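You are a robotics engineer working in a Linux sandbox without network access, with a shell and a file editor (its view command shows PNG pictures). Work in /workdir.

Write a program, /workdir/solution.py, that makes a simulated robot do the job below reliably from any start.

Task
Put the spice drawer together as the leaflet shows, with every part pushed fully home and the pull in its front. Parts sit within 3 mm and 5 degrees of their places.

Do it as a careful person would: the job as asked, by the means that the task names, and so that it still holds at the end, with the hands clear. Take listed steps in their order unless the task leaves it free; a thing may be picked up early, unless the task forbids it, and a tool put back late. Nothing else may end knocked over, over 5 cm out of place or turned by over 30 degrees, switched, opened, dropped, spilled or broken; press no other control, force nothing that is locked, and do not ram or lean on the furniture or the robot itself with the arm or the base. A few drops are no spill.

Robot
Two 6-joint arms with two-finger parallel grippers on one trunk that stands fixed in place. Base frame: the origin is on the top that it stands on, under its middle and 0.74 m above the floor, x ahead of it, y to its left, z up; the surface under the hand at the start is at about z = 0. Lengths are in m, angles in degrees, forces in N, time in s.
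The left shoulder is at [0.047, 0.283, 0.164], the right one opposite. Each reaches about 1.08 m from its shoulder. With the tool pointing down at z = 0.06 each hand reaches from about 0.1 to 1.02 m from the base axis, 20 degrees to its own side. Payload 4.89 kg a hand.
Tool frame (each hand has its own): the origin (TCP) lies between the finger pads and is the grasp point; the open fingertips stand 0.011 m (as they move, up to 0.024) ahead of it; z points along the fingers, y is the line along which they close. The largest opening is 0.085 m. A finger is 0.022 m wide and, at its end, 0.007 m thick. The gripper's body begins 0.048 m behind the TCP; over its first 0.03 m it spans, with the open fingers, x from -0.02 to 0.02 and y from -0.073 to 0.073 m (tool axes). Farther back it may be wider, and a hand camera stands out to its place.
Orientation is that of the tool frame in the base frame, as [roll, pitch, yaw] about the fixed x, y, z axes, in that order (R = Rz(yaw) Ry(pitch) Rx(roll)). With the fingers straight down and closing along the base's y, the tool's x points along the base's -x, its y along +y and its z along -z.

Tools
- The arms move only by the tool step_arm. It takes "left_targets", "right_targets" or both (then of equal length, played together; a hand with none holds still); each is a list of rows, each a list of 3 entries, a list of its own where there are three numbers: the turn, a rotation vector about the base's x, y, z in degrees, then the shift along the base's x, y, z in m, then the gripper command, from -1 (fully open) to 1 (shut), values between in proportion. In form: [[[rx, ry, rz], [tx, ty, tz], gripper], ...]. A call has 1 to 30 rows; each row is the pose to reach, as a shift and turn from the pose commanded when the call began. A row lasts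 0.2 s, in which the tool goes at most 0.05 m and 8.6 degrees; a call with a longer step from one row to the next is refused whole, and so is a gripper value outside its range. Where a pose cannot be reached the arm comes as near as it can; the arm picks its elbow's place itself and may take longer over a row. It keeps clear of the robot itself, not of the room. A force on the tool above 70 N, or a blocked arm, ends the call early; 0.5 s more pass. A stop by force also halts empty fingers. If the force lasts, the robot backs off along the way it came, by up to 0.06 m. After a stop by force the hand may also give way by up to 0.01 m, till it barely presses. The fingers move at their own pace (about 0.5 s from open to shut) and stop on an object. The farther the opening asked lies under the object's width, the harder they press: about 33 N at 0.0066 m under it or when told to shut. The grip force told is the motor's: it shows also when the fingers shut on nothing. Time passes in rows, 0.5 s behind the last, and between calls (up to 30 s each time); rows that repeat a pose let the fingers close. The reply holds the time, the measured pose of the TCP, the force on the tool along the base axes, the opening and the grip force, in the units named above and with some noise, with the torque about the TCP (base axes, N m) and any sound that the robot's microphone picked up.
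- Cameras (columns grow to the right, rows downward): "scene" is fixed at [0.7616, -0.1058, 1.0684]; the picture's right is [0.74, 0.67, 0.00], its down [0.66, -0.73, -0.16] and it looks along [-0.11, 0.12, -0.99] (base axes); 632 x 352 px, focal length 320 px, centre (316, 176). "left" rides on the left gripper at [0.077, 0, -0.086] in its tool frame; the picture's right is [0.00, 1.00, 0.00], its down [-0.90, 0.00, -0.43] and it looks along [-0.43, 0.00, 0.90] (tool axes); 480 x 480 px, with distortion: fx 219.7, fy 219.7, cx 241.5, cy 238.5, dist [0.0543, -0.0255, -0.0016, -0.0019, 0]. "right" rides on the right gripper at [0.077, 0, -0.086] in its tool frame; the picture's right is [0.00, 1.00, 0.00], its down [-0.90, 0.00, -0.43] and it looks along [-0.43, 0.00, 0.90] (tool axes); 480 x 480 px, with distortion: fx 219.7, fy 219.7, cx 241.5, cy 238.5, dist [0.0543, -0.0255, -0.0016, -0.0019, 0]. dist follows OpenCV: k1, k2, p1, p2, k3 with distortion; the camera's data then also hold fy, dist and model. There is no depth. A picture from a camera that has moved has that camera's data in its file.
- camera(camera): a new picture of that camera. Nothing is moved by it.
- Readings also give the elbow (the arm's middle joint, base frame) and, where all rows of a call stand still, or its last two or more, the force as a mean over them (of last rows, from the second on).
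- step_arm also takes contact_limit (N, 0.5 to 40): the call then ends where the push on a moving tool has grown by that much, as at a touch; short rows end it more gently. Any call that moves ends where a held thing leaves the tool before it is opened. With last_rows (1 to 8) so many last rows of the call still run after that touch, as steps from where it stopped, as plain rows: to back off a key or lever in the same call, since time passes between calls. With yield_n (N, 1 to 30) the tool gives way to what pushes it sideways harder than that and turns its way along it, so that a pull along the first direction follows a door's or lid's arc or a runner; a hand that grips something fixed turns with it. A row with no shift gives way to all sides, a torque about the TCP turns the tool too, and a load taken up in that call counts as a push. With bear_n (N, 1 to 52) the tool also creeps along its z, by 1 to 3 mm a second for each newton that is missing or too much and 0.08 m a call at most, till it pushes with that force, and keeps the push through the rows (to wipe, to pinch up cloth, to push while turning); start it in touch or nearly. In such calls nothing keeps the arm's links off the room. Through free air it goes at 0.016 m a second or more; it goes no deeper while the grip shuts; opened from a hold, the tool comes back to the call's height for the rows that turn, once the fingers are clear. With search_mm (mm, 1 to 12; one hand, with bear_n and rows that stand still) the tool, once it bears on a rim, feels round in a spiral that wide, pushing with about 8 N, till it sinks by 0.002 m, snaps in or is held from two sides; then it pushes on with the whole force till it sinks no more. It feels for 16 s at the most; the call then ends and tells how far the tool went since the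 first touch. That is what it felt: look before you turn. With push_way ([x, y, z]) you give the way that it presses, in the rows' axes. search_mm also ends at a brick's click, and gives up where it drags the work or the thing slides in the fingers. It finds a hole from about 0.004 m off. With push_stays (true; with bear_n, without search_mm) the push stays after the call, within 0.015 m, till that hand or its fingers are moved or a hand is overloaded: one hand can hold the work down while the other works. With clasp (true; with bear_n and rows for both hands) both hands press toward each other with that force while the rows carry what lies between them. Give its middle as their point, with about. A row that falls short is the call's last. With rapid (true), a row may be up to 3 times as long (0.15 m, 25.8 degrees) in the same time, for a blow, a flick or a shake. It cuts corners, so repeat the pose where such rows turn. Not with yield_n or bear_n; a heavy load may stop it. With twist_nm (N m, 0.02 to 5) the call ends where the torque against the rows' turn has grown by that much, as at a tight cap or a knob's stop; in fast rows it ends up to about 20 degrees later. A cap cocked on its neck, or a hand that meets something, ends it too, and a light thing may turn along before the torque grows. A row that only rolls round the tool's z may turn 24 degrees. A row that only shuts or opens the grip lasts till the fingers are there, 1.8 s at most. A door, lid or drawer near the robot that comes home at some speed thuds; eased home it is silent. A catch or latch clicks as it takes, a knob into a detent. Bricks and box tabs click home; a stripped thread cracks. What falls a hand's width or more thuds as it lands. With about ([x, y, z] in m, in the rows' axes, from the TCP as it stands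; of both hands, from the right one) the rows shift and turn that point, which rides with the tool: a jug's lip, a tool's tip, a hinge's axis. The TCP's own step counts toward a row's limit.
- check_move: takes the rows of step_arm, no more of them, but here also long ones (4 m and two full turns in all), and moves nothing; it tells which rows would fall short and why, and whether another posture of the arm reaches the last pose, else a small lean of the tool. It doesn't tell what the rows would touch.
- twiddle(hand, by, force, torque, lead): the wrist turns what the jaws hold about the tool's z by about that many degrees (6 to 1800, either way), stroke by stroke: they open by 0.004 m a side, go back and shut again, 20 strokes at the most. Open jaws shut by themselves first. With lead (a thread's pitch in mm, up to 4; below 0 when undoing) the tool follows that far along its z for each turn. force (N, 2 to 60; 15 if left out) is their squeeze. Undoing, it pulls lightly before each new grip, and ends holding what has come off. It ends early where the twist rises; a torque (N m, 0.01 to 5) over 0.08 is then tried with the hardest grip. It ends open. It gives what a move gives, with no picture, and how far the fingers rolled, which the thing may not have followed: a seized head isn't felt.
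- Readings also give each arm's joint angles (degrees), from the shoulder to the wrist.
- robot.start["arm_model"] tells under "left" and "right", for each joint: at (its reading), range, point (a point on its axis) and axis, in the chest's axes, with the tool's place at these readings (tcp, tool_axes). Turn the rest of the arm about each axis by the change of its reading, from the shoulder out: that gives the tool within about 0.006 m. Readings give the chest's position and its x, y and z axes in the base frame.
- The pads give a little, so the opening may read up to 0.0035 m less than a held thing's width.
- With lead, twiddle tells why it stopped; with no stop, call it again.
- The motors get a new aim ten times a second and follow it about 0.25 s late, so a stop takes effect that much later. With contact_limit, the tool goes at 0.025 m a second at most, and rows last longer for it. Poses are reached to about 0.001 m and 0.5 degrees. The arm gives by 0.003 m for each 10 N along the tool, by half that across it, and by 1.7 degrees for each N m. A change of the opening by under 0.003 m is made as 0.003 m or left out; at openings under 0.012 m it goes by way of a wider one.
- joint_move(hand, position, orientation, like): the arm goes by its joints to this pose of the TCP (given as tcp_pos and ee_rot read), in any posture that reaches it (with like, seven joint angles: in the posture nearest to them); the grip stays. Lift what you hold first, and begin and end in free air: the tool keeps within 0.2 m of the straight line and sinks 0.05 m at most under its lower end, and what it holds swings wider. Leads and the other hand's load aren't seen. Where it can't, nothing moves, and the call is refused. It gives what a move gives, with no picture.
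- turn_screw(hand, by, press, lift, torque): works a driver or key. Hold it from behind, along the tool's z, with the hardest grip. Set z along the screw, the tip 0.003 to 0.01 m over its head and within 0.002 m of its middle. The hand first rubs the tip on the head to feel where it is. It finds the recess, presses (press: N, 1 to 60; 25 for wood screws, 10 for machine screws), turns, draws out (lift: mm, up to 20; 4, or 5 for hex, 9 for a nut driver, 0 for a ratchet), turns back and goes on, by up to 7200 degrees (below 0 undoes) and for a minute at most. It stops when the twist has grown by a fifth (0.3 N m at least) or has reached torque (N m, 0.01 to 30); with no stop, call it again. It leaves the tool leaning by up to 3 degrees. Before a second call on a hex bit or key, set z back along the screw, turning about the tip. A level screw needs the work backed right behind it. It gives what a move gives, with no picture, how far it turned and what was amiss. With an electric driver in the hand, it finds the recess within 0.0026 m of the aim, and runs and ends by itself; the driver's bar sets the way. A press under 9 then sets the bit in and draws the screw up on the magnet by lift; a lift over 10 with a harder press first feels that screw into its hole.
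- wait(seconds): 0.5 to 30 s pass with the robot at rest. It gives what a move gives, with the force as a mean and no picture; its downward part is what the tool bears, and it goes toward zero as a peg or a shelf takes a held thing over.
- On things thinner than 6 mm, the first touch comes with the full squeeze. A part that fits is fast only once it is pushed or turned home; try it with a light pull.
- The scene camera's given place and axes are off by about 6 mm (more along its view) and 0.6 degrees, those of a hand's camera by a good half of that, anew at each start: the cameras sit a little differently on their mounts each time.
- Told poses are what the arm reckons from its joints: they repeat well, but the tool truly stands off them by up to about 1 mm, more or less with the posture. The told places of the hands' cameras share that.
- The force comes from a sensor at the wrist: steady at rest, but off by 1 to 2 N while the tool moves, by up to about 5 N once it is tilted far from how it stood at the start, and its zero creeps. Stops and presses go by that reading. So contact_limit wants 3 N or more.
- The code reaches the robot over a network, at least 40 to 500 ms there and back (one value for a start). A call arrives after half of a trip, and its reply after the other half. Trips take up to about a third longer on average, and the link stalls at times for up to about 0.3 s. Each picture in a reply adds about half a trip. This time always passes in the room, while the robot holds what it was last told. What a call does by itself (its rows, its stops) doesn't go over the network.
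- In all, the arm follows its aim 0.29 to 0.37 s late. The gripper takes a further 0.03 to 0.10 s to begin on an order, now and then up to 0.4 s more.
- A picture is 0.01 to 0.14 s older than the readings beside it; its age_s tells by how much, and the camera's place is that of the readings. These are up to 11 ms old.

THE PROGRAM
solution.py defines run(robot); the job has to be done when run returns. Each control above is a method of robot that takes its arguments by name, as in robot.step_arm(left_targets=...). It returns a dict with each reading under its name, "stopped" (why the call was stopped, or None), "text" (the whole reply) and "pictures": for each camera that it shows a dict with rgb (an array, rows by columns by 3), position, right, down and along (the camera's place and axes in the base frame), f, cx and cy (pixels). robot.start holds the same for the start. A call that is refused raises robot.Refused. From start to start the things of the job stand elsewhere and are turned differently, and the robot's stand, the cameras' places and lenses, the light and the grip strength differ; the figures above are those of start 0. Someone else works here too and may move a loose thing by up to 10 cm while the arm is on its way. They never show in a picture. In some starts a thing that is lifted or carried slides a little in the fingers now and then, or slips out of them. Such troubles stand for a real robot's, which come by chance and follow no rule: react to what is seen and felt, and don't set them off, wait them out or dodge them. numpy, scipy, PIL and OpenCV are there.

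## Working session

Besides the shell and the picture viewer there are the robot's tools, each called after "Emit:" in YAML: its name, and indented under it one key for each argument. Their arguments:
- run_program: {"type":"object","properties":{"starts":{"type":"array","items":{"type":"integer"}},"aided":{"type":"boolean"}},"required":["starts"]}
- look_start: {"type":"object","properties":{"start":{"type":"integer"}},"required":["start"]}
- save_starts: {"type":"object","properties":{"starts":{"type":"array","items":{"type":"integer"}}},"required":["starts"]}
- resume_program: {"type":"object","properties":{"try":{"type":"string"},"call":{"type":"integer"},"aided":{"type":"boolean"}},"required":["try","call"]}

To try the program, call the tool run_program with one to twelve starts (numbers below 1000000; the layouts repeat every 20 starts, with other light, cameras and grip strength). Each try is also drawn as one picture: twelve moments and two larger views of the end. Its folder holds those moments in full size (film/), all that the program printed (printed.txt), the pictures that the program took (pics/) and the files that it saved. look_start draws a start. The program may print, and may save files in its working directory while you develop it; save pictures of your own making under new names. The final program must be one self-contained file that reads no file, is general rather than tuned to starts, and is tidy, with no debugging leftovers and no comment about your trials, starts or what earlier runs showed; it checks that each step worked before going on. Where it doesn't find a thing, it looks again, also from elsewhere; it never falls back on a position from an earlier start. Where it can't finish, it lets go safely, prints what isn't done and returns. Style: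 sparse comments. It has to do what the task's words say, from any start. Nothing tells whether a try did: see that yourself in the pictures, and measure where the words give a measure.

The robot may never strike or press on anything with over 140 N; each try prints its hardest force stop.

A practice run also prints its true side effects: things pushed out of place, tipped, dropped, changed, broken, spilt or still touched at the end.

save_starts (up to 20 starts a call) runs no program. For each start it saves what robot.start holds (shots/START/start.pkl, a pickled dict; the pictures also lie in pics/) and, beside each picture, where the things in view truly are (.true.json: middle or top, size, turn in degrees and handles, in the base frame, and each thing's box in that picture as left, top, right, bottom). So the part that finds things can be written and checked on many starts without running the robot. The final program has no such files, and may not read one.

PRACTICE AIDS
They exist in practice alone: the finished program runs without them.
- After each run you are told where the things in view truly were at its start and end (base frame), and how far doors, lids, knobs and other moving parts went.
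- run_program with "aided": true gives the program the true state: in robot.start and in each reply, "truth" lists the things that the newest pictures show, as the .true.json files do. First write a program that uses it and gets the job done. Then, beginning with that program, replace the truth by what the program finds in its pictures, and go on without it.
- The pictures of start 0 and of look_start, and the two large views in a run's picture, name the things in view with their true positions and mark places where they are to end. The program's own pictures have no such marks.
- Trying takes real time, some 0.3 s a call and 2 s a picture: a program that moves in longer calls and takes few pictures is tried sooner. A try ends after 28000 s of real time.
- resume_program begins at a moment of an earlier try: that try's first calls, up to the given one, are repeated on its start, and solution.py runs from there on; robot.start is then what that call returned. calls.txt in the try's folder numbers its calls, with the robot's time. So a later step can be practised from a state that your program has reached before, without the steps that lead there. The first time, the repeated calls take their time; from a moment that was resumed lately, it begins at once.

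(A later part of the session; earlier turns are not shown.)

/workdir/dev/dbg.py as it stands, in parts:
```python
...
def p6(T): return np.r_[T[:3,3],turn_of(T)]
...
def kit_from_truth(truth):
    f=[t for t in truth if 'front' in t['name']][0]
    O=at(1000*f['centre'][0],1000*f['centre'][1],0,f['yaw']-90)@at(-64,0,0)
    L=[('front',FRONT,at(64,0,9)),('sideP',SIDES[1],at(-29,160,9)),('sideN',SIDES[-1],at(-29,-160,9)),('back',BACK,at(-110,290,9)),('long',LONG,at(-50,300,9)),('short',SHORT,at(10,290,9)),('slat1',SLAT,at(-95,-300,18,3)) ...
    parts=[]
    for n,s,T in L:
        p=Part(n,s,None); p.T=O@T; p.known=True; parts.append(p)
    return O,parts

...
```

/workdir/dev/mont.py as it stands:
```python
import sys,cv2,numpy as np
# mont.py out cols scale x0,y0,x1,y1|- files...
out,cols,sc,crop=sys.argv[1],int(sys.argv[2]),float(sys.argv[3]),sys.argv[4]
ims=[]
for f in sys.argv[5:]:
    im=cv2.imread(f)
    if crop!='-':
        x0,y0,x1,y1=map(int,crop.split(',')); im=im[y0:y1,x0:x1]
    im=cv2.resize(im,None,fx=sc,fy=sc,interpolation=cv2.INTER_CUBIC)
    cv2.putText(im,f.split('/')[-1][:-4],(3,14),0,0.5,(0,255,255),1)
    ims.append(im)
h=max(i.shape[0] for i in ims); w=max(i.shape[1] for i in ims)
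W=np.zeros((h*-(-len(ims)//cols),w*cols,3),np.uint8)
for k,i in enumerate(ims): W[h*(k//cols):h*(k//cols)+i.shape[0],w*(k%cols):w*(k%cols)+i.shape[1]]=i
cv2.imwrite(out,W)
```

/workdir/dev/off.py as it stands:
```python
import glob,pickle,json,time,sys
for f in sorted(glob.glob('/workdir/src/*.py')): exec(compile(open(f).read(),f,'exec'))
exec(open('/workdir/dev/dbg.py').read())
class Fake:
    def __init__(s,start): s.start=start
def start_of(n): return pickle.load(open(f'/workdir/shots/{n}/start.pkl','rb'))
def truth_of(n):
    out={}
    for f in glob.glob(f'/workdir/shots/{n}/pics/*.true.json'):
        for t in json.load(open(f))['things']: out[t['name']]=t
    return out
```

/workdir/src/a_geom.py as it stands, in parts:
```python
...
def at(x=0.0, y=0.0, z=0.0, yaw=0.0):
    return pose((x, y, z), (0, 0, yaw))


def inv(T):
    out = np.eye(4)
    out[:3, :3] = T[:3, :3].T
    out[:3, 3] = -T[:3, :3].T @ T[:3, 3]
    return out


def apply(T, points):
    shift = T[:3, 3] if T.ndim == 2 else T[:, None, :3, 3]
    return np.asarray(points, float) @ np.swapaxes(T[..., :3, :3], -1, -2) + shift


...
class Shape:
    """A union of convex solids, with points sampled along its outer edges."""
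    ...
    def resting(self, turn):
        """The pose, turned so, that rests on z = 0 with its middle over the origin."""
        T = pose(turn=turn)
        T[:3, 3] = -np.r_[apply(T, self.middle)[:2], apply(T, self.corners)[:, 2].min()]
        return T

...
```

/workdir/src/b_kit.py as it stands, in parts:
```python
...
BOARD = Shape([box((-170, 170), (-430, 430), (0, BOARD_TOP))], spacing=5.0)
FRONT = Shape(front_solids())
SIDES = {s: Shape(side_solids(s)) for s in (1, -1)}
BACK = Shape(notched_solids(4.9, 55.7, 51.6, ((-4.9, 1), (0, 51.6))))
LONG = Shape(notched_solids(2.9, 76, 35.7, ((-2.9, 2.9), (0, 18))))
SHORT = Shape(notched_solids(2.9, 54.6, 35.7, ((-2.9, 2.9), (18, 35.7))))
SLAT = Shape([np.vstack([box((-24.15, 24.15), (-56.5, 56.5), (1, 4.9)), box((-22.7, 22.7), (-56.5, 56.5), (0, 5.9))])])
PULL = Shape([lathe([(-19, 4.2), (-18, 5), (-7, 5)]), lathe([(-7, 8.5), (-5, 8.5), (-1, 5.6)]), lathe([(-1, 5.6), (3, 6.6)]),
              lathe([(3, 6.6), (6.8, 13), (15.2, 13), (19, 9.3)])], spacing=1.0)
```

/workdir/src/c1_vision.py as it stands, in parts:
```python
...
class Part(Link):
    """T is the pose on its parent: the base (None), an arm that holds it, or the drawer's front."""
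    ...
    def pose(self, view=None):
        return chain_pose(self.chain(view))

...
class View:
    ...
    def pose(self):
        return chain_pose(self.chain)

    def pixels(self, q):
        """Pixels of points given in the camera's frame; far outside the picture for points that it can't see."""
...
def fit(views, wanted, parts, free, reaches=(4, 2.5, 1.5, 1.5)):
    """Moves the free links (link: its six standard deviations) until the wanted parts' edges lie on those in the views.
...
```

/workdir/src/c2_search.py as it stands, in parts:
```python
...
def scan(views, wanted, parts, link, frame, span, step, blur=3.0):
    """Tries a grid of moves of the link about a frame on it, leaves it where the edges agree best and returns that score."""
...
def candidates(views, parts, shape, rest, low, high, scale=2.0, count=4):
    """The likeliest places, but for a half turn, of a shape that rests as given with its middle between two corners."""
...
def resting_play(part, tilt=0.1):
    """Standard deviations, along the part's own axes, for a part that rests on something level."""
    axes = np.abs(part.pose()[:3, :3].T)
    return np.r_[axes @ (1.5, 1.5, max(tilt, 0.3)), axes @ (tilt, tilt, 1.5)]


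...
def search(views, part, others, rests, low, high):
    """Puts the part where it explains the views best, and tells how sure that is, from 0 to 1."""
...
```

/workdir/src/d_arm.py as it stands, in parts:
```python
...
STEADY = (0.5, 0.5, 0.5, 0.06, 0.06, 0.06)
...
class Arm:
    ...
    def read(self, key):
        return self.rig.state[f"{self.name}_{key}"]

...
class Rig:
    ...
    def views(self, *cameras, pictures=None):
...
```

Emit:
run_program:
  starts: [1,3,6,9,12,15]
  aided: true

```text
start 1: the program ran to its end; ended at 39 s after 18 calls; force stops 0; side effects: none; picture: runs/012_start1/film.png
truly, at the start (base frame, m): left drawer side middle [0.521, -0.115, 0.035], turned 90.0 degrees; right drawer side middle [0.521, 0.205, 0.035], turned 90.0 degrees; cedar bottom slat middle [0.455, -0.255, 0.021], turned 93.0 degrees; cedar bottom slat middle [0.54, -0.255, 0.021], turned 88.0 degrees; cedar bottom slat middle [0.625, -0.255, 0.021], turned 92.0 degrees; ash drawer back middle [0.44, 0.335, 0.035], turned 90.0 degrees; long cherry divider middle [0.5, 0.345, 0.027], turned 90.0 degrees; short cherry divider middle [0.56, 0.335, 0.027], turned 90.0 degrees; turned beech pull middle [0.649, 0.301, 0.022], turned 90.0 degrees; walnut drawer front middle [0.614, 0.045, 0.038], turned 90.0 degrees; spice drawer kit board middle [0.55, 0.045, 0.011], turned 90.0 degrees; spice drawer leaflet middle [0.199, 0.046, 0.133], turned 91.0 degrees
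truly, at the end (base frame, m): left drawer side middle [0.521, -0.115, 0.035], turned 90.0 degrees; right drawer side middle [0.521, 0.205, 0.035], turned 90.0 degrees; cedar bottom slat middle [0.455, -0.255, 0.021], turned 93.0 degrees; cedar bottom slat middle [0.54, -0.255, 0.021], turned 88.0 degrees; cedar bottom slat middle [0.625, -0.255, 0.021], turned 92.0 degrees; ash drawer back middle [0.44, 0.335, 0.035], turned 90.0 degrees; long cherry divider middle [0.5, 0.345, 0.027], turned 90.0 degrees; short cherry divider middle [0.56, 0.335, 0.027], turned 90.0 degrees; turned beech pull middle [0.649, 0.301, 0.022], turned 90.0 degrees; walnut drawer front middle [0.614, 0.045, 0.038], turned 90.0 degrees; spice drawer kit board middle [0.55, 0.045, 0.011], turned 90.0 degrees; spice drawer leaflet middle [0.199, 0.046, 0.133], turned 91.0 degrees
None 0.5450652055065018 [-2.9, 7.2, 0.0, 114.0, 121.0, 89.9, 87.0]
None 0.6189745828393131 [-1.4, 13.7, 0.0, 102.8, 116.4, 90.2, -1.1]
None 0.5886349427623662 [4.6, 19.5, 0.0, 104.5, 126.6, 60.0, 5.2]
None 0.5977725137225132 [21.2, 20.1, 0.0, 97.4, 117.3, 89.9, -68.9]
None 0.7388400930701144 [8.5, 11.1, 0.0, 109.5, 120.7, 89.9, 98.4]
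None 0.3448776644952639 [8.6, 17.4, 0.0, 97.8, 115.0, 89.9, 8.5]
None 0.6916079783099643 [14.2, 24.8, 0.0, 98.4, 131.2, 60.9, 16.3]
None 0.7560054011479846 [29.5, 27.7, 0.0, 86.1, 113.6, 89.8, -60.6]

start 3: the program ran to its end; ended at 38 s after 18 calls; force stops 0; side effects: none; picture: runs/012_start3/film.png
truly, at the start (base frame, m): left drawer side middle [0.521, -0.115, 0.035], turned 90.0 degrees; right drawer side middle [0.521, 0.205, 0.035], turned 90.0 degrees; cedar bottom slat middle [0.455, -0.255, 0.021], turned 93.0 degrees; cedar bottom slat middle [0.54, -0.255, 0.021], turned 88.0 degrees; cedar bottom slat middle [0.625, -0.255, 0.021], turned 92.0 degrees; ash drawer back middle [0.44, 0.335, 0.035], turned 90.0 degrees; long cherry divider middle [0.5, 0.345, 0.027], turned 90.0 degrees; short cherry divider middle [0.56, 0.335, 0.027], turned 90.0 degrees; turned beech pull middle [0.649, 0.301, 0.022], turned 90.0 degrees; walnut drawer front middle [0.614, 0.045, 0.038], turned 90.0 degrees; spice drawer kit board middle [0.55, 0.045, 0.011], turned 90.0 degrees; spice drawer leaflet middle [0.217, 0.027, 0.133], turned 76.0 degrees
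truly, at the end (base frame, m): left drawer side middle [0.521, -0.115, 0.035], turned 90.0 degrees; right drawer side middle [0.521, 0.205, 0.035], turned 90.0 degrees; cedar bottom slat middle [0.455, -0.255, 0.021], turned 93.0 degrees; cedar bottom slat middle [0.54, -0.255, 0.021], turned 88.0 degrees; cedar bottom slat middle [0.625, -0.255, 0.021], turned 92.0 degrees; ash drawer back middle [0.44, 0.335, 0.035], turned 90.0 degrees; long cherry divider middle [0.5, 0.345, 0.027], turned 90.0 degrees; short cherry divider middle [0.56, 0.335, 0.027], turned 90.0 degrees; turned beech pull middle [0.649, 0.301, 0.022], turned 90.0 degrees; walnut drawer front middle [0.614, 0.045, 0.038], turned 90.0 degrees; spice drawer kit board middle [0.55, 0.045, 0.011], turned 90.0 degrees; spice drawer leaflet middle [0.217, 0.027, 0.133], turned 76.0 degrees
None 0.7411002101711404 [-2.0, 6.5, 0.0, 114.9, 121.1, 89.9, 88.0]
None 0.9709366244781654 [-0.6, 13.0, 0.0, 103.7, 116.5, 90.1, -0.8]
None 0.7432220173157806 [5.5, 18.9, 0.0, 105.5, 127.8, 60.2, 6.7]
None 0.6626378914074315 [22.3, 19.8, 0.0, 97.9, 117.6, 90.1, -67.4]
None 0.6055752976115574 [7.8, 9.7, 0.0, 111.2, 121.1, 90.0, 97.9]
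None 0.36502814501233816 [7.9, 16.0, 0.0, 99.7, 115.7, 89.9, 8.0]
None 0.4414213472623817 [13.7, 23.5, 0.0, 100.3, 131.5, 61.0, 15.9]
None 0.44142134726244414 [29.3, 26.1, 0.0, 88.5, 114.7, 89.9, -60.8]

start 6: the program ran to its end; ended at 43 s after 18 calls; force stops 0; side effects: none; picture: runs/012_start6/film.png
truly, at the start (base frame, m): left drawer side middle [0.52, -0.137, 0.035], turned 135.0 degrees; right drawer side middle [0.294, 0.089, 0.035], turned 135.0 degrees; cedar bottom slat middle [0.573, -0.283, 0.021], turned 138.0 degrees; cedar bottom slat middle [0.633, -0.223, 0.021], turned 133.0 degrees; cedar bottom slat middle [0.693, -0.163, 0.021], turned 137.0 degrees; ash drawer back middle [0.145, 0.124, 0.035], turned 135.0 degrees; long cherry divider middle [0.18, 0.173, 0.027], turned 135.0 degrees; short cherry divider middle [0.23, 0.209, 0.027], turned 135.0 degrees; turned beech pull middle [0.317, 0.248, 0.022], turned 135.0 degrees; walnut drawer front middle [0.473, 0.042, 0.038], turned 135.0 degrees; spice drawer leaflet middle [0.207, -0.239, 0.133], turned 126.0 degrees
truly, at the end (base frame, m): left drawer side middle [0.52, -0.137, 0.035], turned 135.0 degrees; right drawer side middle [0.294, 0.089, 0.035], turned 135.0 degrees; cedar bottom slat middle [0.573, -0.283, 0.021], turned 138.0 degrees; cedar bottom slat middle [0.633, -0.223, 0.021], turned 133.0 degrees; cedar bottom slat middle [0.693, -0.163, 0.021], turned 137.0 degrees; ash drawer back middle [0.145, 0.124, 0.035], turned 135.0 degrees; long cherry divider middle [0.18, 0.173, 0.027], turned 135.0 degrees; short cherry divider middle [0.23, 0.209, 0.027], turned 135.0 degrees; turned beech pull middle [0.317, 0.248, 0.022],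 turned 135.0 degrees; walnut drawer front middle [0.473, 0.042, 0.038], turned 135.0 degrees; spice drawer kit board middle [0.428, -0.004, 0.011], turned 135.0 degrees; spice drawer leaflet middle [0.207, -0.239, 0.133], turned 126.0 degrees
None 0.6204690302692284 [26.0, -25.7, 0.0, 140.6, 114.9, 90.2, 160.0]
None 0.5912878260090717 [15.7, -25.2, 0.0, 137.1, 111.7, 90.2, 59.7]
None 0.7071067722116936 [20.6, -1.6, 0.0, 138.4, 164.2, 77.5, 67.6]
None 0.7414213472624096 [33.8, 10.3, 0.0, 110.4, 120.6, 90.1, -12.1]
None 0.7496976002922773 [9.5, 18.1, 0.0, 100.3, 118.4, 90.1, 55.4]
None 0.39676146587076566 [13.4, 23.5, 0.0, 89.3, 112.8, 90.1, -30.5]
None 0.6196152422706611 [18.1, 23.4, 0.0, 93.9, 103.2, 63.3, -29.4]
None 0.8853325938083727 [31.6, 14.2, 0.0, 105.4, 119.5, 90.1, -102.2]

start 9: the program ran to its end; ended at 38 s after 18 calls; force stops 0; side effects: none; picture: runs/012_start9/film.png
truly, at the start (base frame, m): left drawer side middle [0.521, -0.115, 0.035], turned 90.0 degrees; right drawer side middle [0.521, 0.205, 0.035], turned 90.0 degrees; cedar bottom slat middle [0.455, -0.255, 0.021], turned 93.0 degrees; cedar bottom slat middle [0.54, -0.255, 0.021], turned 88.0 degrees; cedar bottom slat middle [0.625, -0.255, 0.021], turned 92.0 degrees; ash drawer back middle [0.44, 0.335, 0.035], turned 90.0 degrees; long cherry divider middle [0.5, 0.345, 0.027], turned 90.0 degrees; short cherry divider middle [0.56, 0.335, 0.027], turned 90.0 degrees; turned beech pull middle [0.649, 0.301, 0.022], turned 90.0 degrees; walnut drawer front middle [0.614, 0.045, 0.038], turned 90.0 degrees; spice drawer kit board middle [0.55, 0.045, 0.011], turned 90.0 degrees
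truly, at the end (base frame, m): left drawer side middle [0.521, -0.115, 0.035], turned 90.0 degrees; right drawer side middle [0.521, 0.205, 0.035], turned 90.0 degrees; cedar bottom slat middle [0.455, -0.255, 0.021], turned 93.0 degrees; cedar bottom slat middle [0.54, -0.255, 0.021], turned 88.0 degrees; cedar bottom slat middle [0.625, -0.255, 0.021], turned 92.0 degrees; ash drawer back middle [0.44, 0.335, 0.035], turned 90.0 degrees; long cherry divider middle [0.5, 0.345, 0.027], turned 90.0 degrees; short cherry divider middle [0.56, 0.335, 0.027], turned 90.0 degrees; turned beech pull middle [0.649, 0.301, 0.022], turned 90.0 degrees; walnut drawer front middle [0.614, 0.045, 0.038], turned 90.0 degrees; spice drawer kit board middle [0.55, 0.045, 0.011], turned 90.0 degrees; spice drawer leaflet middle [0.217, 0.072, 0.133], turned 79.0 degrees
None 0.9516177639731858 [-1.7, 6.4, 0.0, 115.0, 121.3, 90.2, 88.1]
None 0.6001162312282363 [-0.6, 12.7, 0.0, 104.0, 116.9, 90.1, -0.3]
None 0.48996914434346117 [5.5, 19.0, 0.0, 105.4, 127.5, 60.1, 6.4]
None 0.5162277298936873 [22.3, 19.9, 0.0, 97.6, 117.2, 90.0, -67.7]
None 1.106342006058037 [7.7, 9.7, 0.0, 111.0, 120.6, 89.8, 97.7]
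None 0.5977725137224739 [7.9, 16.0, 0.0, 99.8, 115.8, 89.8, 8.0]
None 0.7236067750450998 [13.7, 23.5, 0.0, 100.2, 131.3, 61.0, 15.7]
None 0.971779788708141 [29.3, 26.2, 0.0, 88.3, 114.6, 89.9, -60.7]

start 12: the program ran to its end; ended at 37 s after 18 calls; force stops 0; side effects: none; picture: runs/012_start12/film.png
truly, at the start (base frame, m): left drawer side middle [0.471, -0.115, 0.035], turned 90.0 degrees; right drawer side middle [0.471, 0.205, 0.035], turned 90.0 degrees; cedar bottom slat middle [0.405, -0.255, 0.021], turned 93.0 degrees; cedar bottom slat middle [0.49, -0.255, 0.021], turned 88.0 degrees; cedar bottom slat middle [0.575, -0.255, 0.021], turned 92.0 degrees; ash drawer back middle [0.39, 0.335, 0.035], turned 90.0 degrees; long cherry divider middle [0.45, 0.345, 0.027], turned 90.0 degrees; short cherry divider middle [0.51, 0.335, 0.027], turned 90.0 degrees; turned beech pull middle [0.599, 0.301, 0.022], turned 90.0 degrees; walnut drawer front middle [0.564, 0.045, 0.038], turned 90.0 degrees; spice drawer kit board middle [0.5, 0.045, 0.011], turned 90.0 degrees; spice drawer leaflet middle [0.182, 0.109, 0.133], turned 96.0 degrees
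truly, at the end (base frame, m): left drawer side middle [0.471, -0.115, 0.035], turned 90.0 degrees; right drawer side middle [0.471, 0.205, 0.035], turned 90.0 degrees; cedar bottom slat middle [0.405, -0.255, 0.021], turned 93.0 degrees; cedar bottom slat middle [0.49, -0.255, 0.021], turned 88.0 degrees; cedar bottom slat middle [0.575, -0.255, 0.021], turned 92.0 degrees; ash drawer back middle [0.39, 0.335, 0.035], turned 90.0 degrees; long cherry divider middle [0.45, 0.345, 0.027], turned 90.0 degrees; short cherry divider middle [0.51, 0.335, 0.027], turned 90.0 degrees; turned beech pull middle [0.599, 0.301, 0.022], turned 90.0 degrees; walnut drawer front middle [0.564, 0.045, 0.038], turned 90.0 degrees; spice drawer kit board middle [0.5, 0.045, 0.011], turned 90.0 degrees; spice drawer leaflet middle [0.204, 0.115, 0.133], turned 90.0 degrees
None 0.4242639969128258 [-2.1, 0.2, 0.0, 121.6, 121.6, 90.0, 87.7]
None 0.6313192958190581 [-0.7, 6.9, 0.0, 111.1, 117.8, 90.1, -0.6]
None 0.6104629232448127 [5.9, 13.6, 0.0, 113.0, 130.1, 60.1, 6.9]
None 0.5854652306826373 [24.1, 15.0, 0.0, 104.4, 119.4, 89.8, -65.8]
None 0.6196152422706609 [8.6, 4.0, 0.0, 117.8, 121.7, 89.9, 98.6]
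None 1.4456598798469833 [8.8, 10.4, 0.0, 106.8, 116.9, 90.1, 9.1]
None 0.914836521920652 [14.9, 18.7, 0.0, 107.4, 134.2, 61.1, 17.0]
None 0.5854652306825964 [31.6, 21.8, 0.0, 95.0, 116.9, 90.1, -58.3]

start 15: the program ran to its end; ended at 38 s after 18 calls; force stops 0; side effects: none; picture: runs/012_start15/film.png
truly, at the start (base frame, m): left drawer side middle [0.521, -0.115, 0.035], turned 90.0 degrees; right drawer side middle [0.521, 0.205, 0.035], turned 90.0 degrees; cedar bottom slat middle [0.455, -0.255, 0.021], turned 93.0 degrees; cedar bottom slat middle [0.54, -0.255, 0.021], turned 88.0 degrees; cedar bottom slat middle [0.625, -0.255, 0.021], turned 92.0 degrees; ash drawer back middle [0.44, 0.335, 0.035], turned 90.0 degrees; long cherry divider middle [0.5, 0.345, 0.027], turned 90.0 degrees; short cherry divider middle [0.56, 0.335, 0.027], turned 90.0 degrees; turned beech pull middle [0.649, 0.301, 0.022], turned 90.0 degrees; walnut drawer front middle [0.614, 0.045, 0.038], turned 90.0 degrees; spice drawer kit board middle [0.55, 0.045, 0.011], turned 90.0 degrees; spice drawer leaflet middle [0.209, 0.008, 0.133], turned 88.0 degrees
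truly, at the end (base frame, m): left drawer side middle [0.521, -0.115, 0.035], turned 90.0 degrees; right drawer side middle [0.521, 0.205, 0.035], turned 90.0 degrees; cedar bottom slat middle [0.455, -0.255, 0.021], turned 93.0 degrees; cedar bottom slat middle [0.54, -0.255, 0.021], turned 88.0 degrees; cedar bottom slat middle [0.625, -0.255, 0.021], turned 92.0 degrees; ash drawer back middle [0.44, 0.335, 0.035], turned 90.0 degrees; long cherry divider middle [0.5, 0.345, 0.027], turned 90.0 degrees; short cherry divider middle [0.56, 0.335, 0.027], turned 90.0 degrees; turned beech pull middle [0.649, 0.301, 0.022], turned 90.0 degrees; walnut drawer front middle [0.614, 0.045, 0.038], turned 90.0 degrees; spice drawer kit board middle [0.55, 0.045, 0.011], turned 90.0 degrees; spice drawer leaflet middle [0.209, 0.008, 0.133], turned 88.0 degrees
None 0.7236067750451609 [-1.9, 7.5, 0.0, 113.8, 121.2, 90.0, 87.9]
None 0.6513232986216989 [-0.6, 13.8, 0.0, 102.7, 116.6, 90.1, -0.6]
None 0.14142135623733562 [5.4, 19.8, 0.0, 104.2, 127.3, 60.1, 6.3]
None 0.781733771005708 [22.0, 20.7, 0.0, 96.6, 117.2, 90.0, -68.0]
None 0.44721357279508733 [7.6, 10.7, 0.0, 110.0, 120.7, 89.8, 97.7]
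None 0.6818643445406991 [7.9, 16.9, 0.0, 98.5, 115.4, 89.9, 7.7]
None 0.51622776601683 [13.5, 24.3, 0.0, 99.0, 131.2, 61.0, 15.8]
None 0.4878315087762229 [29.0, 27.1, 0.0, 87.1, 113.9, 90.0, -61.0]
```

```bash
cd /workdir; ls runs/012_start12/film; python3 dev/mont.py v/a.png 4 0.62 - runs/012_start12/film/*.png; python3 -c "
import cv2;print(cv2.imread('v/a.png').shape)"
```

```text
00_0s.png
01_6s.png
02_6s.png
03_13s.png
04_13s.png
05_21s.png
06_21s.png
07_29s.png
08_29s.png
09_37s.png
10_37s.png
11_37s.png
(744, 1588, 3)
```

View /workdir/v/a.png

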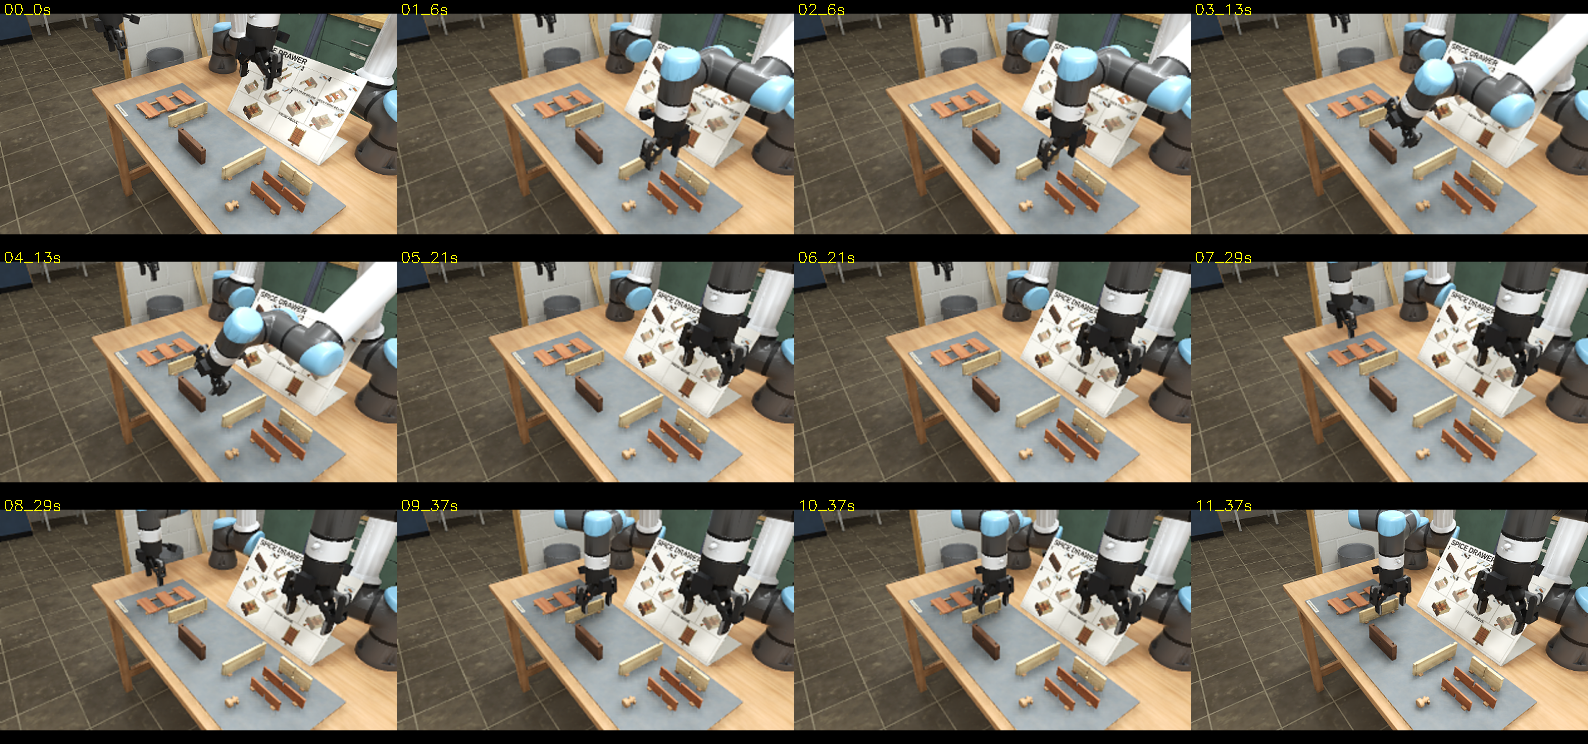

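```bash
cd /workdir && cat > dev/t_leaf.py <<'E'
exec(open('/workdir/dev/off.py').read())
for n in range(20):
    t=truth_of(n); l=t.get('spice drawer leaflet'); f=t['walnut drawer front']; st=start_of(n)
    feet=[1000*(np.array(st['arm_model'][a]['point'][0])+st['chest position'])[:2] for a in ('left','right')]
    if l is None: print(n,'none'); continue
    L=at(1000*l['centre'][0],1000*l['centre'][1],0,l['yaw']-90)
    print(n,f['centre'][:2],l['centre'][:2],l['yaw'],'back corners',apply(L,[(-96,210,0),(-96,-210,0)])[:,:2].round().tolist(),feet[0],st['left_joint angles'][:2],st['right_joint angles'][:2])
E
python3 dev/t_leaf.py; python3 dev/mont.py v/a.png 2 2 300,20,640,260 runs/012_start12/film/00_0s.png runs/012_start12/film/05_21s.png
```

```text
0 none
1 [0.614, 0.045] [0.199, 0.046] 91.0 back corners [[99.0, 254.0], [107.0, -166.0]] [ 60.1 420.1] [12.6, 3.6] [-6.2, 15.8]
2 [0.614, -0.005] [0.203, -0.023] 90.0 back corners [[107.0, 187.0], [107.0, -233.0]] [ 60. 420.] [15.8, 6.4] [1.9, -7.6]
3 [0.614, 0.045] [0.217, 0.027] 76.0 back corners [[175.0, 254.0], [73.0, -154.0]] [ 59.8 420.1] [3.5, -6.0] [10.0, 10.8]
4 none
5 [0.564, -0.055] [0.188, 0.008] 87.0 back corners [[103.0, 223.0], [81.0, -197.0]] [ 60.1 420.1] [20.8, 12.0] [-14.8, -4.9]
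6 [0.473, 0.042] [0.207, -0.239] 126.0 back corners [[6.0, -126.0], [253.0, -465.0]] [ 60.1 420. ] [-0.9, 7.9] [2.5, -6.8]
7 [0.614, 0.045] [0.235, 0.114] 85.0 back corners [[158.0, 332.0], [121.0, -87.0]] [ 59.9 420. ] [3.4, 9.0] [12.3, 2.7]
8 [0.614, 0.045] [0.208, -0.018] 101.0 back corners [[74.0, 170.0], [154.0, -242.0]] [ 59.9 420. ] [5.7, -4.0] [9.1, -0.2]
9 none
10 [0.614, 0.045] [0.229, 0.118] 98.0 back corners [[105.0, 313.0], [163.0, -103.0]] [ 60.1 420.1] [12.5, 2.8] [11.9, 7.3]
11 [0.614, -0.055] [0.219, -0.03] 84.0 back corners [[145.0, 189.0], [102.0, -229.0]] [ 59.8 419.9] [16.9, 7.5] [-3.6, -12.7]
12 [0.564, 0.045] [0.182, 0.109] 96.0 back corners [[65.0, 308.0], [108.0, -110.0]] [ 60.  420.1] [15.5, -7.7] [0.4, 14.6]
13 [0.614, 0.095] [0.215, 0.003] 78.0 back corners [[165.0, 228.0], [77.0, -182.0]] [ 60.2 420.1] [3.7, -5.6] [16.5, 7.2]
14 none
15 [0.614, 0.045] [0.209, 0.008] 88.0 back corners [[120.0, 221.0], [106.0, -199.0]] [ 60.  420.1] [12.2, 3.0] [12.5, 2.8]
16 [0.614, 0.045] [0.208, 0.013] 105.0 back corners [[61.0, 191.0], [170.0, -215.0]] [ 59.9 420. ] [6.4, -3.4] [-1.3, 2.7]
17 [0.614, 0.095] [0.227, 0.141] 83.0 back corners [[157.0, 361.0], [106.0, -56.0]] [ 60.1 420. ] [-5.1, -3.0] [16.7, 7.5]
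18 [0.614, 0.045] [0.207, -0.016] 86.0 back corners [[126.0, 200.0], [97.0, -219.0]] [ 60. 420.] [7.0, 3.7] [10.5, 0.9]
19 [0.614, -0.105] [0.204, -0.042] 77.0 back corners [[158.0, 184.0], [63.0, -225.0]] [ 59.9 420. ] [21.7, 12.8] [8.0, -32.2]
```

View /workdir/v/a.png

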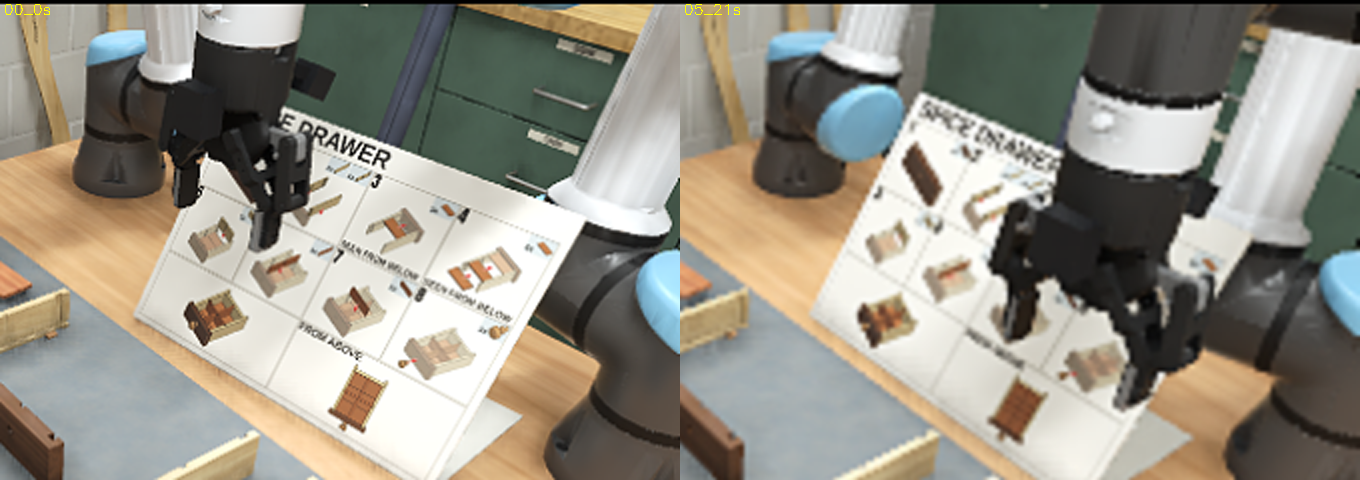

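```bash
cd /workdir && cat > dev/t_leaf2.py <<'E'
exec(open('/workdir/dev/off.py').read())
ims=[]
for n in (12,6,19,10,5,17):
    t=truth_of(n); l=t.get('spice drawer leaflet'); st=start_of(n); rig=Rig(Fake(st))
    v=rig.views(None,pictures=st['pictures'])[0]
    L=at(1000*l['centre'][0],1000*l['centre'][1],0,l['yaw']-90)
    im=v.rgb[:,:,::-1].copy()
    P=[(96,210,0),(-96,210,265),(-96,-210,265),(96,-210,0)]
    cv2.polylines(im,[v.pixels(apply(inv(v.pose())@L,P)).round().astype(np.int32)],True,(0,0,255))
    ims.append(im)
cv2.imwrite('v/a.png',np.vstack([np.hstack(ims[k:k+2]) for k in (0,2,4)]))
E
python3 dev/t_leaf2.py
```

```text
(no output)
```

View /workdir/v/a.png

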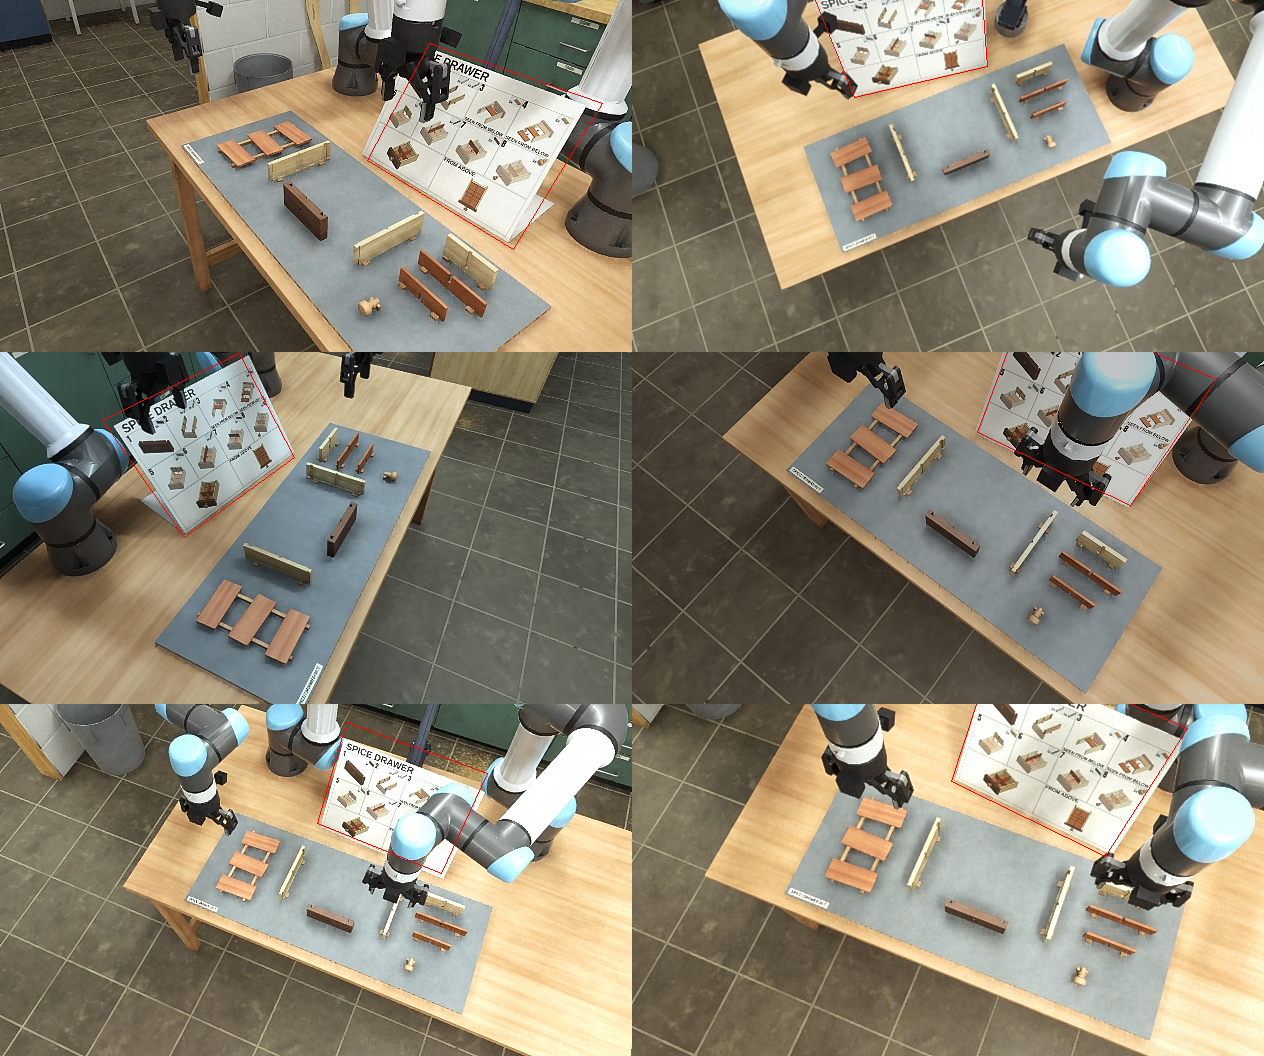

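```bash
cd /workdir && python3 - <<'E'
p='/workdir/src/b_kit.py'
s=open(p).read()
s=s.replace("FRONT = Shape(front","LEAFLET = Shape([np.array([(x, y, z) for x, z in ((96, 2), (-44, 264), (-45, 263)) for y in (-210, 210)], float)], spacing=8.0)\nFRONT = Shape(front")
open(p,'w').write(s)
E
cat > dev/t_leaf3.py <<'E'
exec(open('/workdir/dev/off.py').read())
for n in range(20):
    st=start_of(n); rig=Rig(Fake(st)); t0=time.time()
    vs=rig.views(None,*rig.arms,pictures=st['pictures'])
    O=candidates(vs,[],BOARD,np.eye(4),np.array([250,-350]),np.array([850,350]),8.0,1)[0]
    if O[0,0]<0: O=O@at(yaw=180)
    p=Part('leaflet',LEAFLET); p.T=O@at(-340)
    sc=scan(vs,[p],[p],p,np.eye(4),(80,200,0,0,0,28),(12,4),4)
    l=truth_of(n).get('spice drawer leaflet')
    r=fit(vs,[p],[p],{p:(10,10,.1,.05,.05,3)},(3,2))[p]
    print(n,'%.2f'%sc,'%.2f/%d'%r,p6(p.T)[[0,1,5]]-(1000*l['centre'][0],1000*l['centre'][1],l['yaw']-90) if l else ('?',p6(p.T)),'%.1f'%(time.time()-t0))
E
python3 dev/t_leaf3.py
cat > dev/t_survey.py <<'E'
exec(open('/workdir/dev/off.py').read())
def load(d):
    st,out=pickle.load(open(d+'/survey.pkl','rb')); rig=Rig(Fake(st))
    first=rig.views(None,*rig.arms,pictures=st['pictures']); vs=[]
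    for name,state,r in out:
        rig.state=state; vs+=rig.views(getattr(rig,name),pictures=r['pictures'])
    return st,rig,first,vs
if __name__=='__main__':
  for d in sys.argv[1:]:
    st,rig,first,vs=load(d); t0=time.time()
    O=candidates(first,[],BOARD,np.eye(4),np.array([250,-350]),np.array([850,350]),8.0,1)[0]
    if O[0,0]<0: O=O@at(yaw=180)
    board=Part('board',BOARD); board.T=O
    scan(vs,[board],[board],board,np.eye(4),(12,12,0,0,0,2),(4,1),5)
    free={board:(5,5,.3,.05,.05,1)}; free.update({a.mount:(3,3,3,.4,.4,.4) for a in rig.arms}); free.update({v.tools[v.arm]:STEADY for v in vs})
    r=fit(vs,[board],[board],free,(8,6,4,2.5,1.5,1.5))
    print(d,r[board],p6(board.T),[p6(inv(a.told_mount)@a.mount.T) for a in rig.arms],'%.1f'%(time.time()-t0))
    c=apply(board.T,BOARD.corners)[:,:2]; known=[]
    Otrue,_=kit_from_truth(list(truth_of(int(d.split('start')[1])%20).values()))
    for name,shape,z in [('front',FRONT,9),('sideP',SIDES[1],9),('sideN',SIDES[-1],9),('long',LONG,9),('back',BACK,9),('short',SHORT,9),('slat',SLAT,18),('slat',SLAT,18),('slat',SLAT,18),('pull',PULL,9)]:
        p=Part(name,shape); t0=time.time()
        s=search(vs,p,known,[at(z=z)@shape.resting((0,0,0))],c.min(0),c.max(0)); known.append(p)
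        print('  ',name,'%.2f'%s,p6(inv(Otrue)@p.T),'%.1f'%(time.time()-t0))
    free.update({p:resting_play(p) for p in known})
    r=fit(vs,known+[board],known+[board],free,(2.5,1.5,1.5))
    print(['%.2f'%q[0] for q in r.values()],[p6(inv(a.told_mount)@a.mount.T) for a in rig.arms])
E
python3 dev/t_survey.py runs/012_start1 runs/012_start6
```

```text
0 0.64 0.64/181 ('?', array([209.15, 131.86,   0.  ,   0.  ,  -0.01,  -9.55])) 0.6
1 0.91 0.99/69 [-26.68   5.99   0.64] 0.3
2 0.81 0.74/113 [-1.34  0.85  0.05] 0.5
3 0.71 0.47/224 [ 0.9   0.67 -0.02] 0.5
4 0.76 0.87/150 ('?', array([204.83,  30.78,  -0.01,  -0.01,   0.  ,   2.68])) 0.4
5 0.80 0.73/211 [ 4.33 14.06 -1.68] 0.4
6 0.82 0.56/142 [-6.53  2.07 -0.37] 0.5
7 0.74 0.69/242 [-9.54 -1.52 -1.29] 0.5
8 0.66 0.65/217 [-10.12  -5.14   0.65] 0.6
9 0.84 0.75/150 ('?', array([183.46,  70.87,   0.  ,  -0.  ,  -0.01,  -9.41])) 0.4
10 0.64 0.67/200 [-1.37 -0.35  0.2 ] 0.5
11 0.77 0.55/176 [-3.11 -3.78  0.35] 0.6
12 0.77 0.64/244 [ -6.64 -16.29  -0.44] 0.5
13 0.60 0.46/216 [  7.11 123.01  -0.32] 0.6
14 0.82 0.73/211 ('?', array([203.02,  10.53,   0.  ,  -0.01,  -0.01,  -4.78])) 0.4
15 0.67 0.21/214 [ 9.06 -1.85  0.22] 0.6
16 0.68 0.55/208 [ -2.04 -10.92   0.53] 0.5
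17 0.79 0.38/166 [-13.96  11.31   2.57] 0.4
18 0.78 0.69/179 [-1.06  3.42  1.4 ] 0.4
19 0.69 0.42/298 [-5.19  7.43  0.01] 0.6
runs/012_start1 (np.float64(0.9755274261603376), 1185) [550.68  45.51   0.08   0.02   0.02   0.14] [array([-2.71, -0.54, -1.21,  0.12,  0.13, -0.12]), array([-0.86, -2.52,  1.  , -0.  , -0.23, -0.19])] 0.9Traceback (most recent call last):
  File "/workdir/dev/t_survey.py", line 19, in <module>
    Otrue,_=kit_from_truth(list(truth_of(int(d.split('start')[1])%20).values()))
            ~~~~~~~~~~~~~~^^^^^^^^^^^^^^^^^^^^^^^^^^^^^^^^^^^^^^^^^^^^^^^^^^^^^^
  File "<string>", line 32, in kit_from_truth
TypeError: Part.__init__() takes 3 positional arguments but 4 were given
```

```bash
cd /workdir && sed -i 's/p=Part(n,s,None)/p=Part(n,s)/' dev/dbg.py && python3 dev/t_survey.py runs/012_start1 runs/012_start6 runs/012_start3
```

```text
runs/012_start1 (np.float64(0.9755274261603376), 1185) [550.68  45.51   0.08   0.02   0.02   0.14] [array([-2.71, -0.54, -1.21,  0.12,  0.13, -0.12]), array([-0.86, -2.52,  1.  , -0.  , -0.23, -0.19])] 0.9
   front 0.84 [65.17  0.57  8.99 -0.02 -0.05  0.12] 1.0
   sideP 0.73 [-28.1  160.44   9.1   -0.05  -0.01   0.21] 1.2
   sideN 0.76 [ -27.49 -159.77    9.24    0.04    0.08    0.21] 1.1
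   long 0.91 [-49.86 300.79   9.22  -0.     0.03   0.15] 1.0
   back 0.84 [-110.19  290.78    9.29   -0.01    0.02 -179.75] 0.5
   short 0.89 [ 10.27 290.98   9.02  -0.01  -0.04   0.12] 0.8
   slat 0.91 [  -8.44 -299.75   17.97   -0.07    0.     -1.86] 0.8
   slat 0.79 [  76.97 -299.49   17.84   -0.09    0.01    2.68] 0.8
   slat 0.60 [ -93.51 -299.96   18.02   -0.08   -0.02    3.47] 0.7
   pull 0.62 [ 99.86 256.86  22.23   0.    -0.     0.66] 0.6
['0.95', '0.84', '0.83', '0.96', '0.89', '0.93', '0.96', '0.84', '0.61', '0.76', '0.98'] [array([-2.54, -0.78, -1.36,  0.12,  0.1 , -0.12]), array([-0.48, -2.62,  0.8 , -0.  , -0.31, -0.19])]
runs/012_start6 (np.float64(0.7753086419753087), 1215) [426.68  -3.81   0.     0.04   0.03  44.86] [array([ 2.36, -0.77,  3.32, -0.14,  0.  , -0.14]), array([-1.09, -1.43, -4.77, -0.24, -0.06, -0.03])] 0.8
   front 0.63 [63.07  0.24  8.98 -0.    0.02 -0.14] 1.8
   sideP 0.81 [-29.71 160.23   9.52  -0.01  -0.    -0.08] 2.4
   sideN 0.48 [ -29.76 -159.63    9.26   -0.18   -0.02   -0.17] 2.1
   long 0.83 [-50.53 300.65   9.04   0.03  -0.12  -0.07] 1.8
   back 0.00 [-300.16  304.76    0.      0.      0.    -45.  ] 1.0
   short 0.73 [  9.45 290.49   8.96   0.01   0.05  -0.18] 1.2
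   slat 0.58 [-187.12  -14.61   17.93    0.01   -0.01  179.76] 1.4
   slat 0.56 [  67.65 -299.73   18.03   -0.02   -0.13 -178.13] 1.4
   slat 0.56 [194.86 216.11  18.    -0.     0.09  -0.09] 1.4
   pull 0.50 [100.11 255.94  22.05  -0.     0.    -1.41] 0.7
['0.61', '0.72', '0.55', '0.84', '0.00', '0.77', '0.59', '0.58', '0.46', '0.60', '0.77'] [array([ 2.24, -0.78,  3.24, -0.15,  0.05, -0.15]), array([-1.15, -1.39, -4.76, -0.21, -0.06, -0.05])]
runs/012_start3 (np.float64(0.9762510602205259), 1179) [550.76  45.79   0.09   0.01  -0.01   0.05] [array([ 1.97, -0.98,  3.13, -0.11,  0.35,  0.12]), array([ 0.67,  1.41, -3.04, -0.27, -0.08,  0.02])] 0.8
   front 0.84 [65.12  0.69  9.3   0.   -0.06  0.14] 1.0
   sideP 0.73 [-28.08 160.63   9.51   0.02  -0.02  -0.08] 1.3
   sideN 0.72 [ -27.71 -159.39    9.54   -0.02    0.      0.12] 1.2
   long 0.92 [-49.55 301.15   8.99  -0.02   0.01   0.27] 1.0
   back 0.39 [-168.38    5.95    8.65    0.01    0.    166.12] 0.6
   short 0.84 [ 10.53 290.82   9.06  -0.01   0.01   0.07] 0.8
   slat 0.90 [  -9.02 -299.33   18.16   -0.09    0.01   -1.93] 0.8
   slat 0.78 [  76.84 -299.37   18.07   -0.06    0.04    2.51] 0.8
   slat 0.64 [ -94.99 -299.4    18.18    0.04   -0.14 -176.98] 0.7
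   pull 0.50 [101.33 257.76  22.18   0.    -0.     2.06] 0.6
['0.91', '0.84', '0.78', '0.96', '0.51', '0.90', '0.94', '0.84', '0.70', '0.66', '0.98'] [array([ 2.33, -1.12,  3.04, -0.1 ,  0.34,  0.07]), array([ 1.08,  1.01, -3.37, -0.31, -0.14, -0.01])]
```

```bash
cd /workdir && cat > dev/t_s2.py <<'E'
__name__='x'
exec(open('/workdir/dev/t_survey.py').read())
ims=[]
for d in sys.argv[1:]:
    st,rig,first,vs=load(d)
    ims.append(np.vstack([np.hstack([cv2.resize(v.rgb[:,:,::-1],(400,400)) for v in vs[k:k+4]]) for k in (0,4)]))
cv2.imwrite('v/a.png',np.vstack(ims))
E
python3 dev/t_s2.py runs/012_start6
```

```text
(no output)
```

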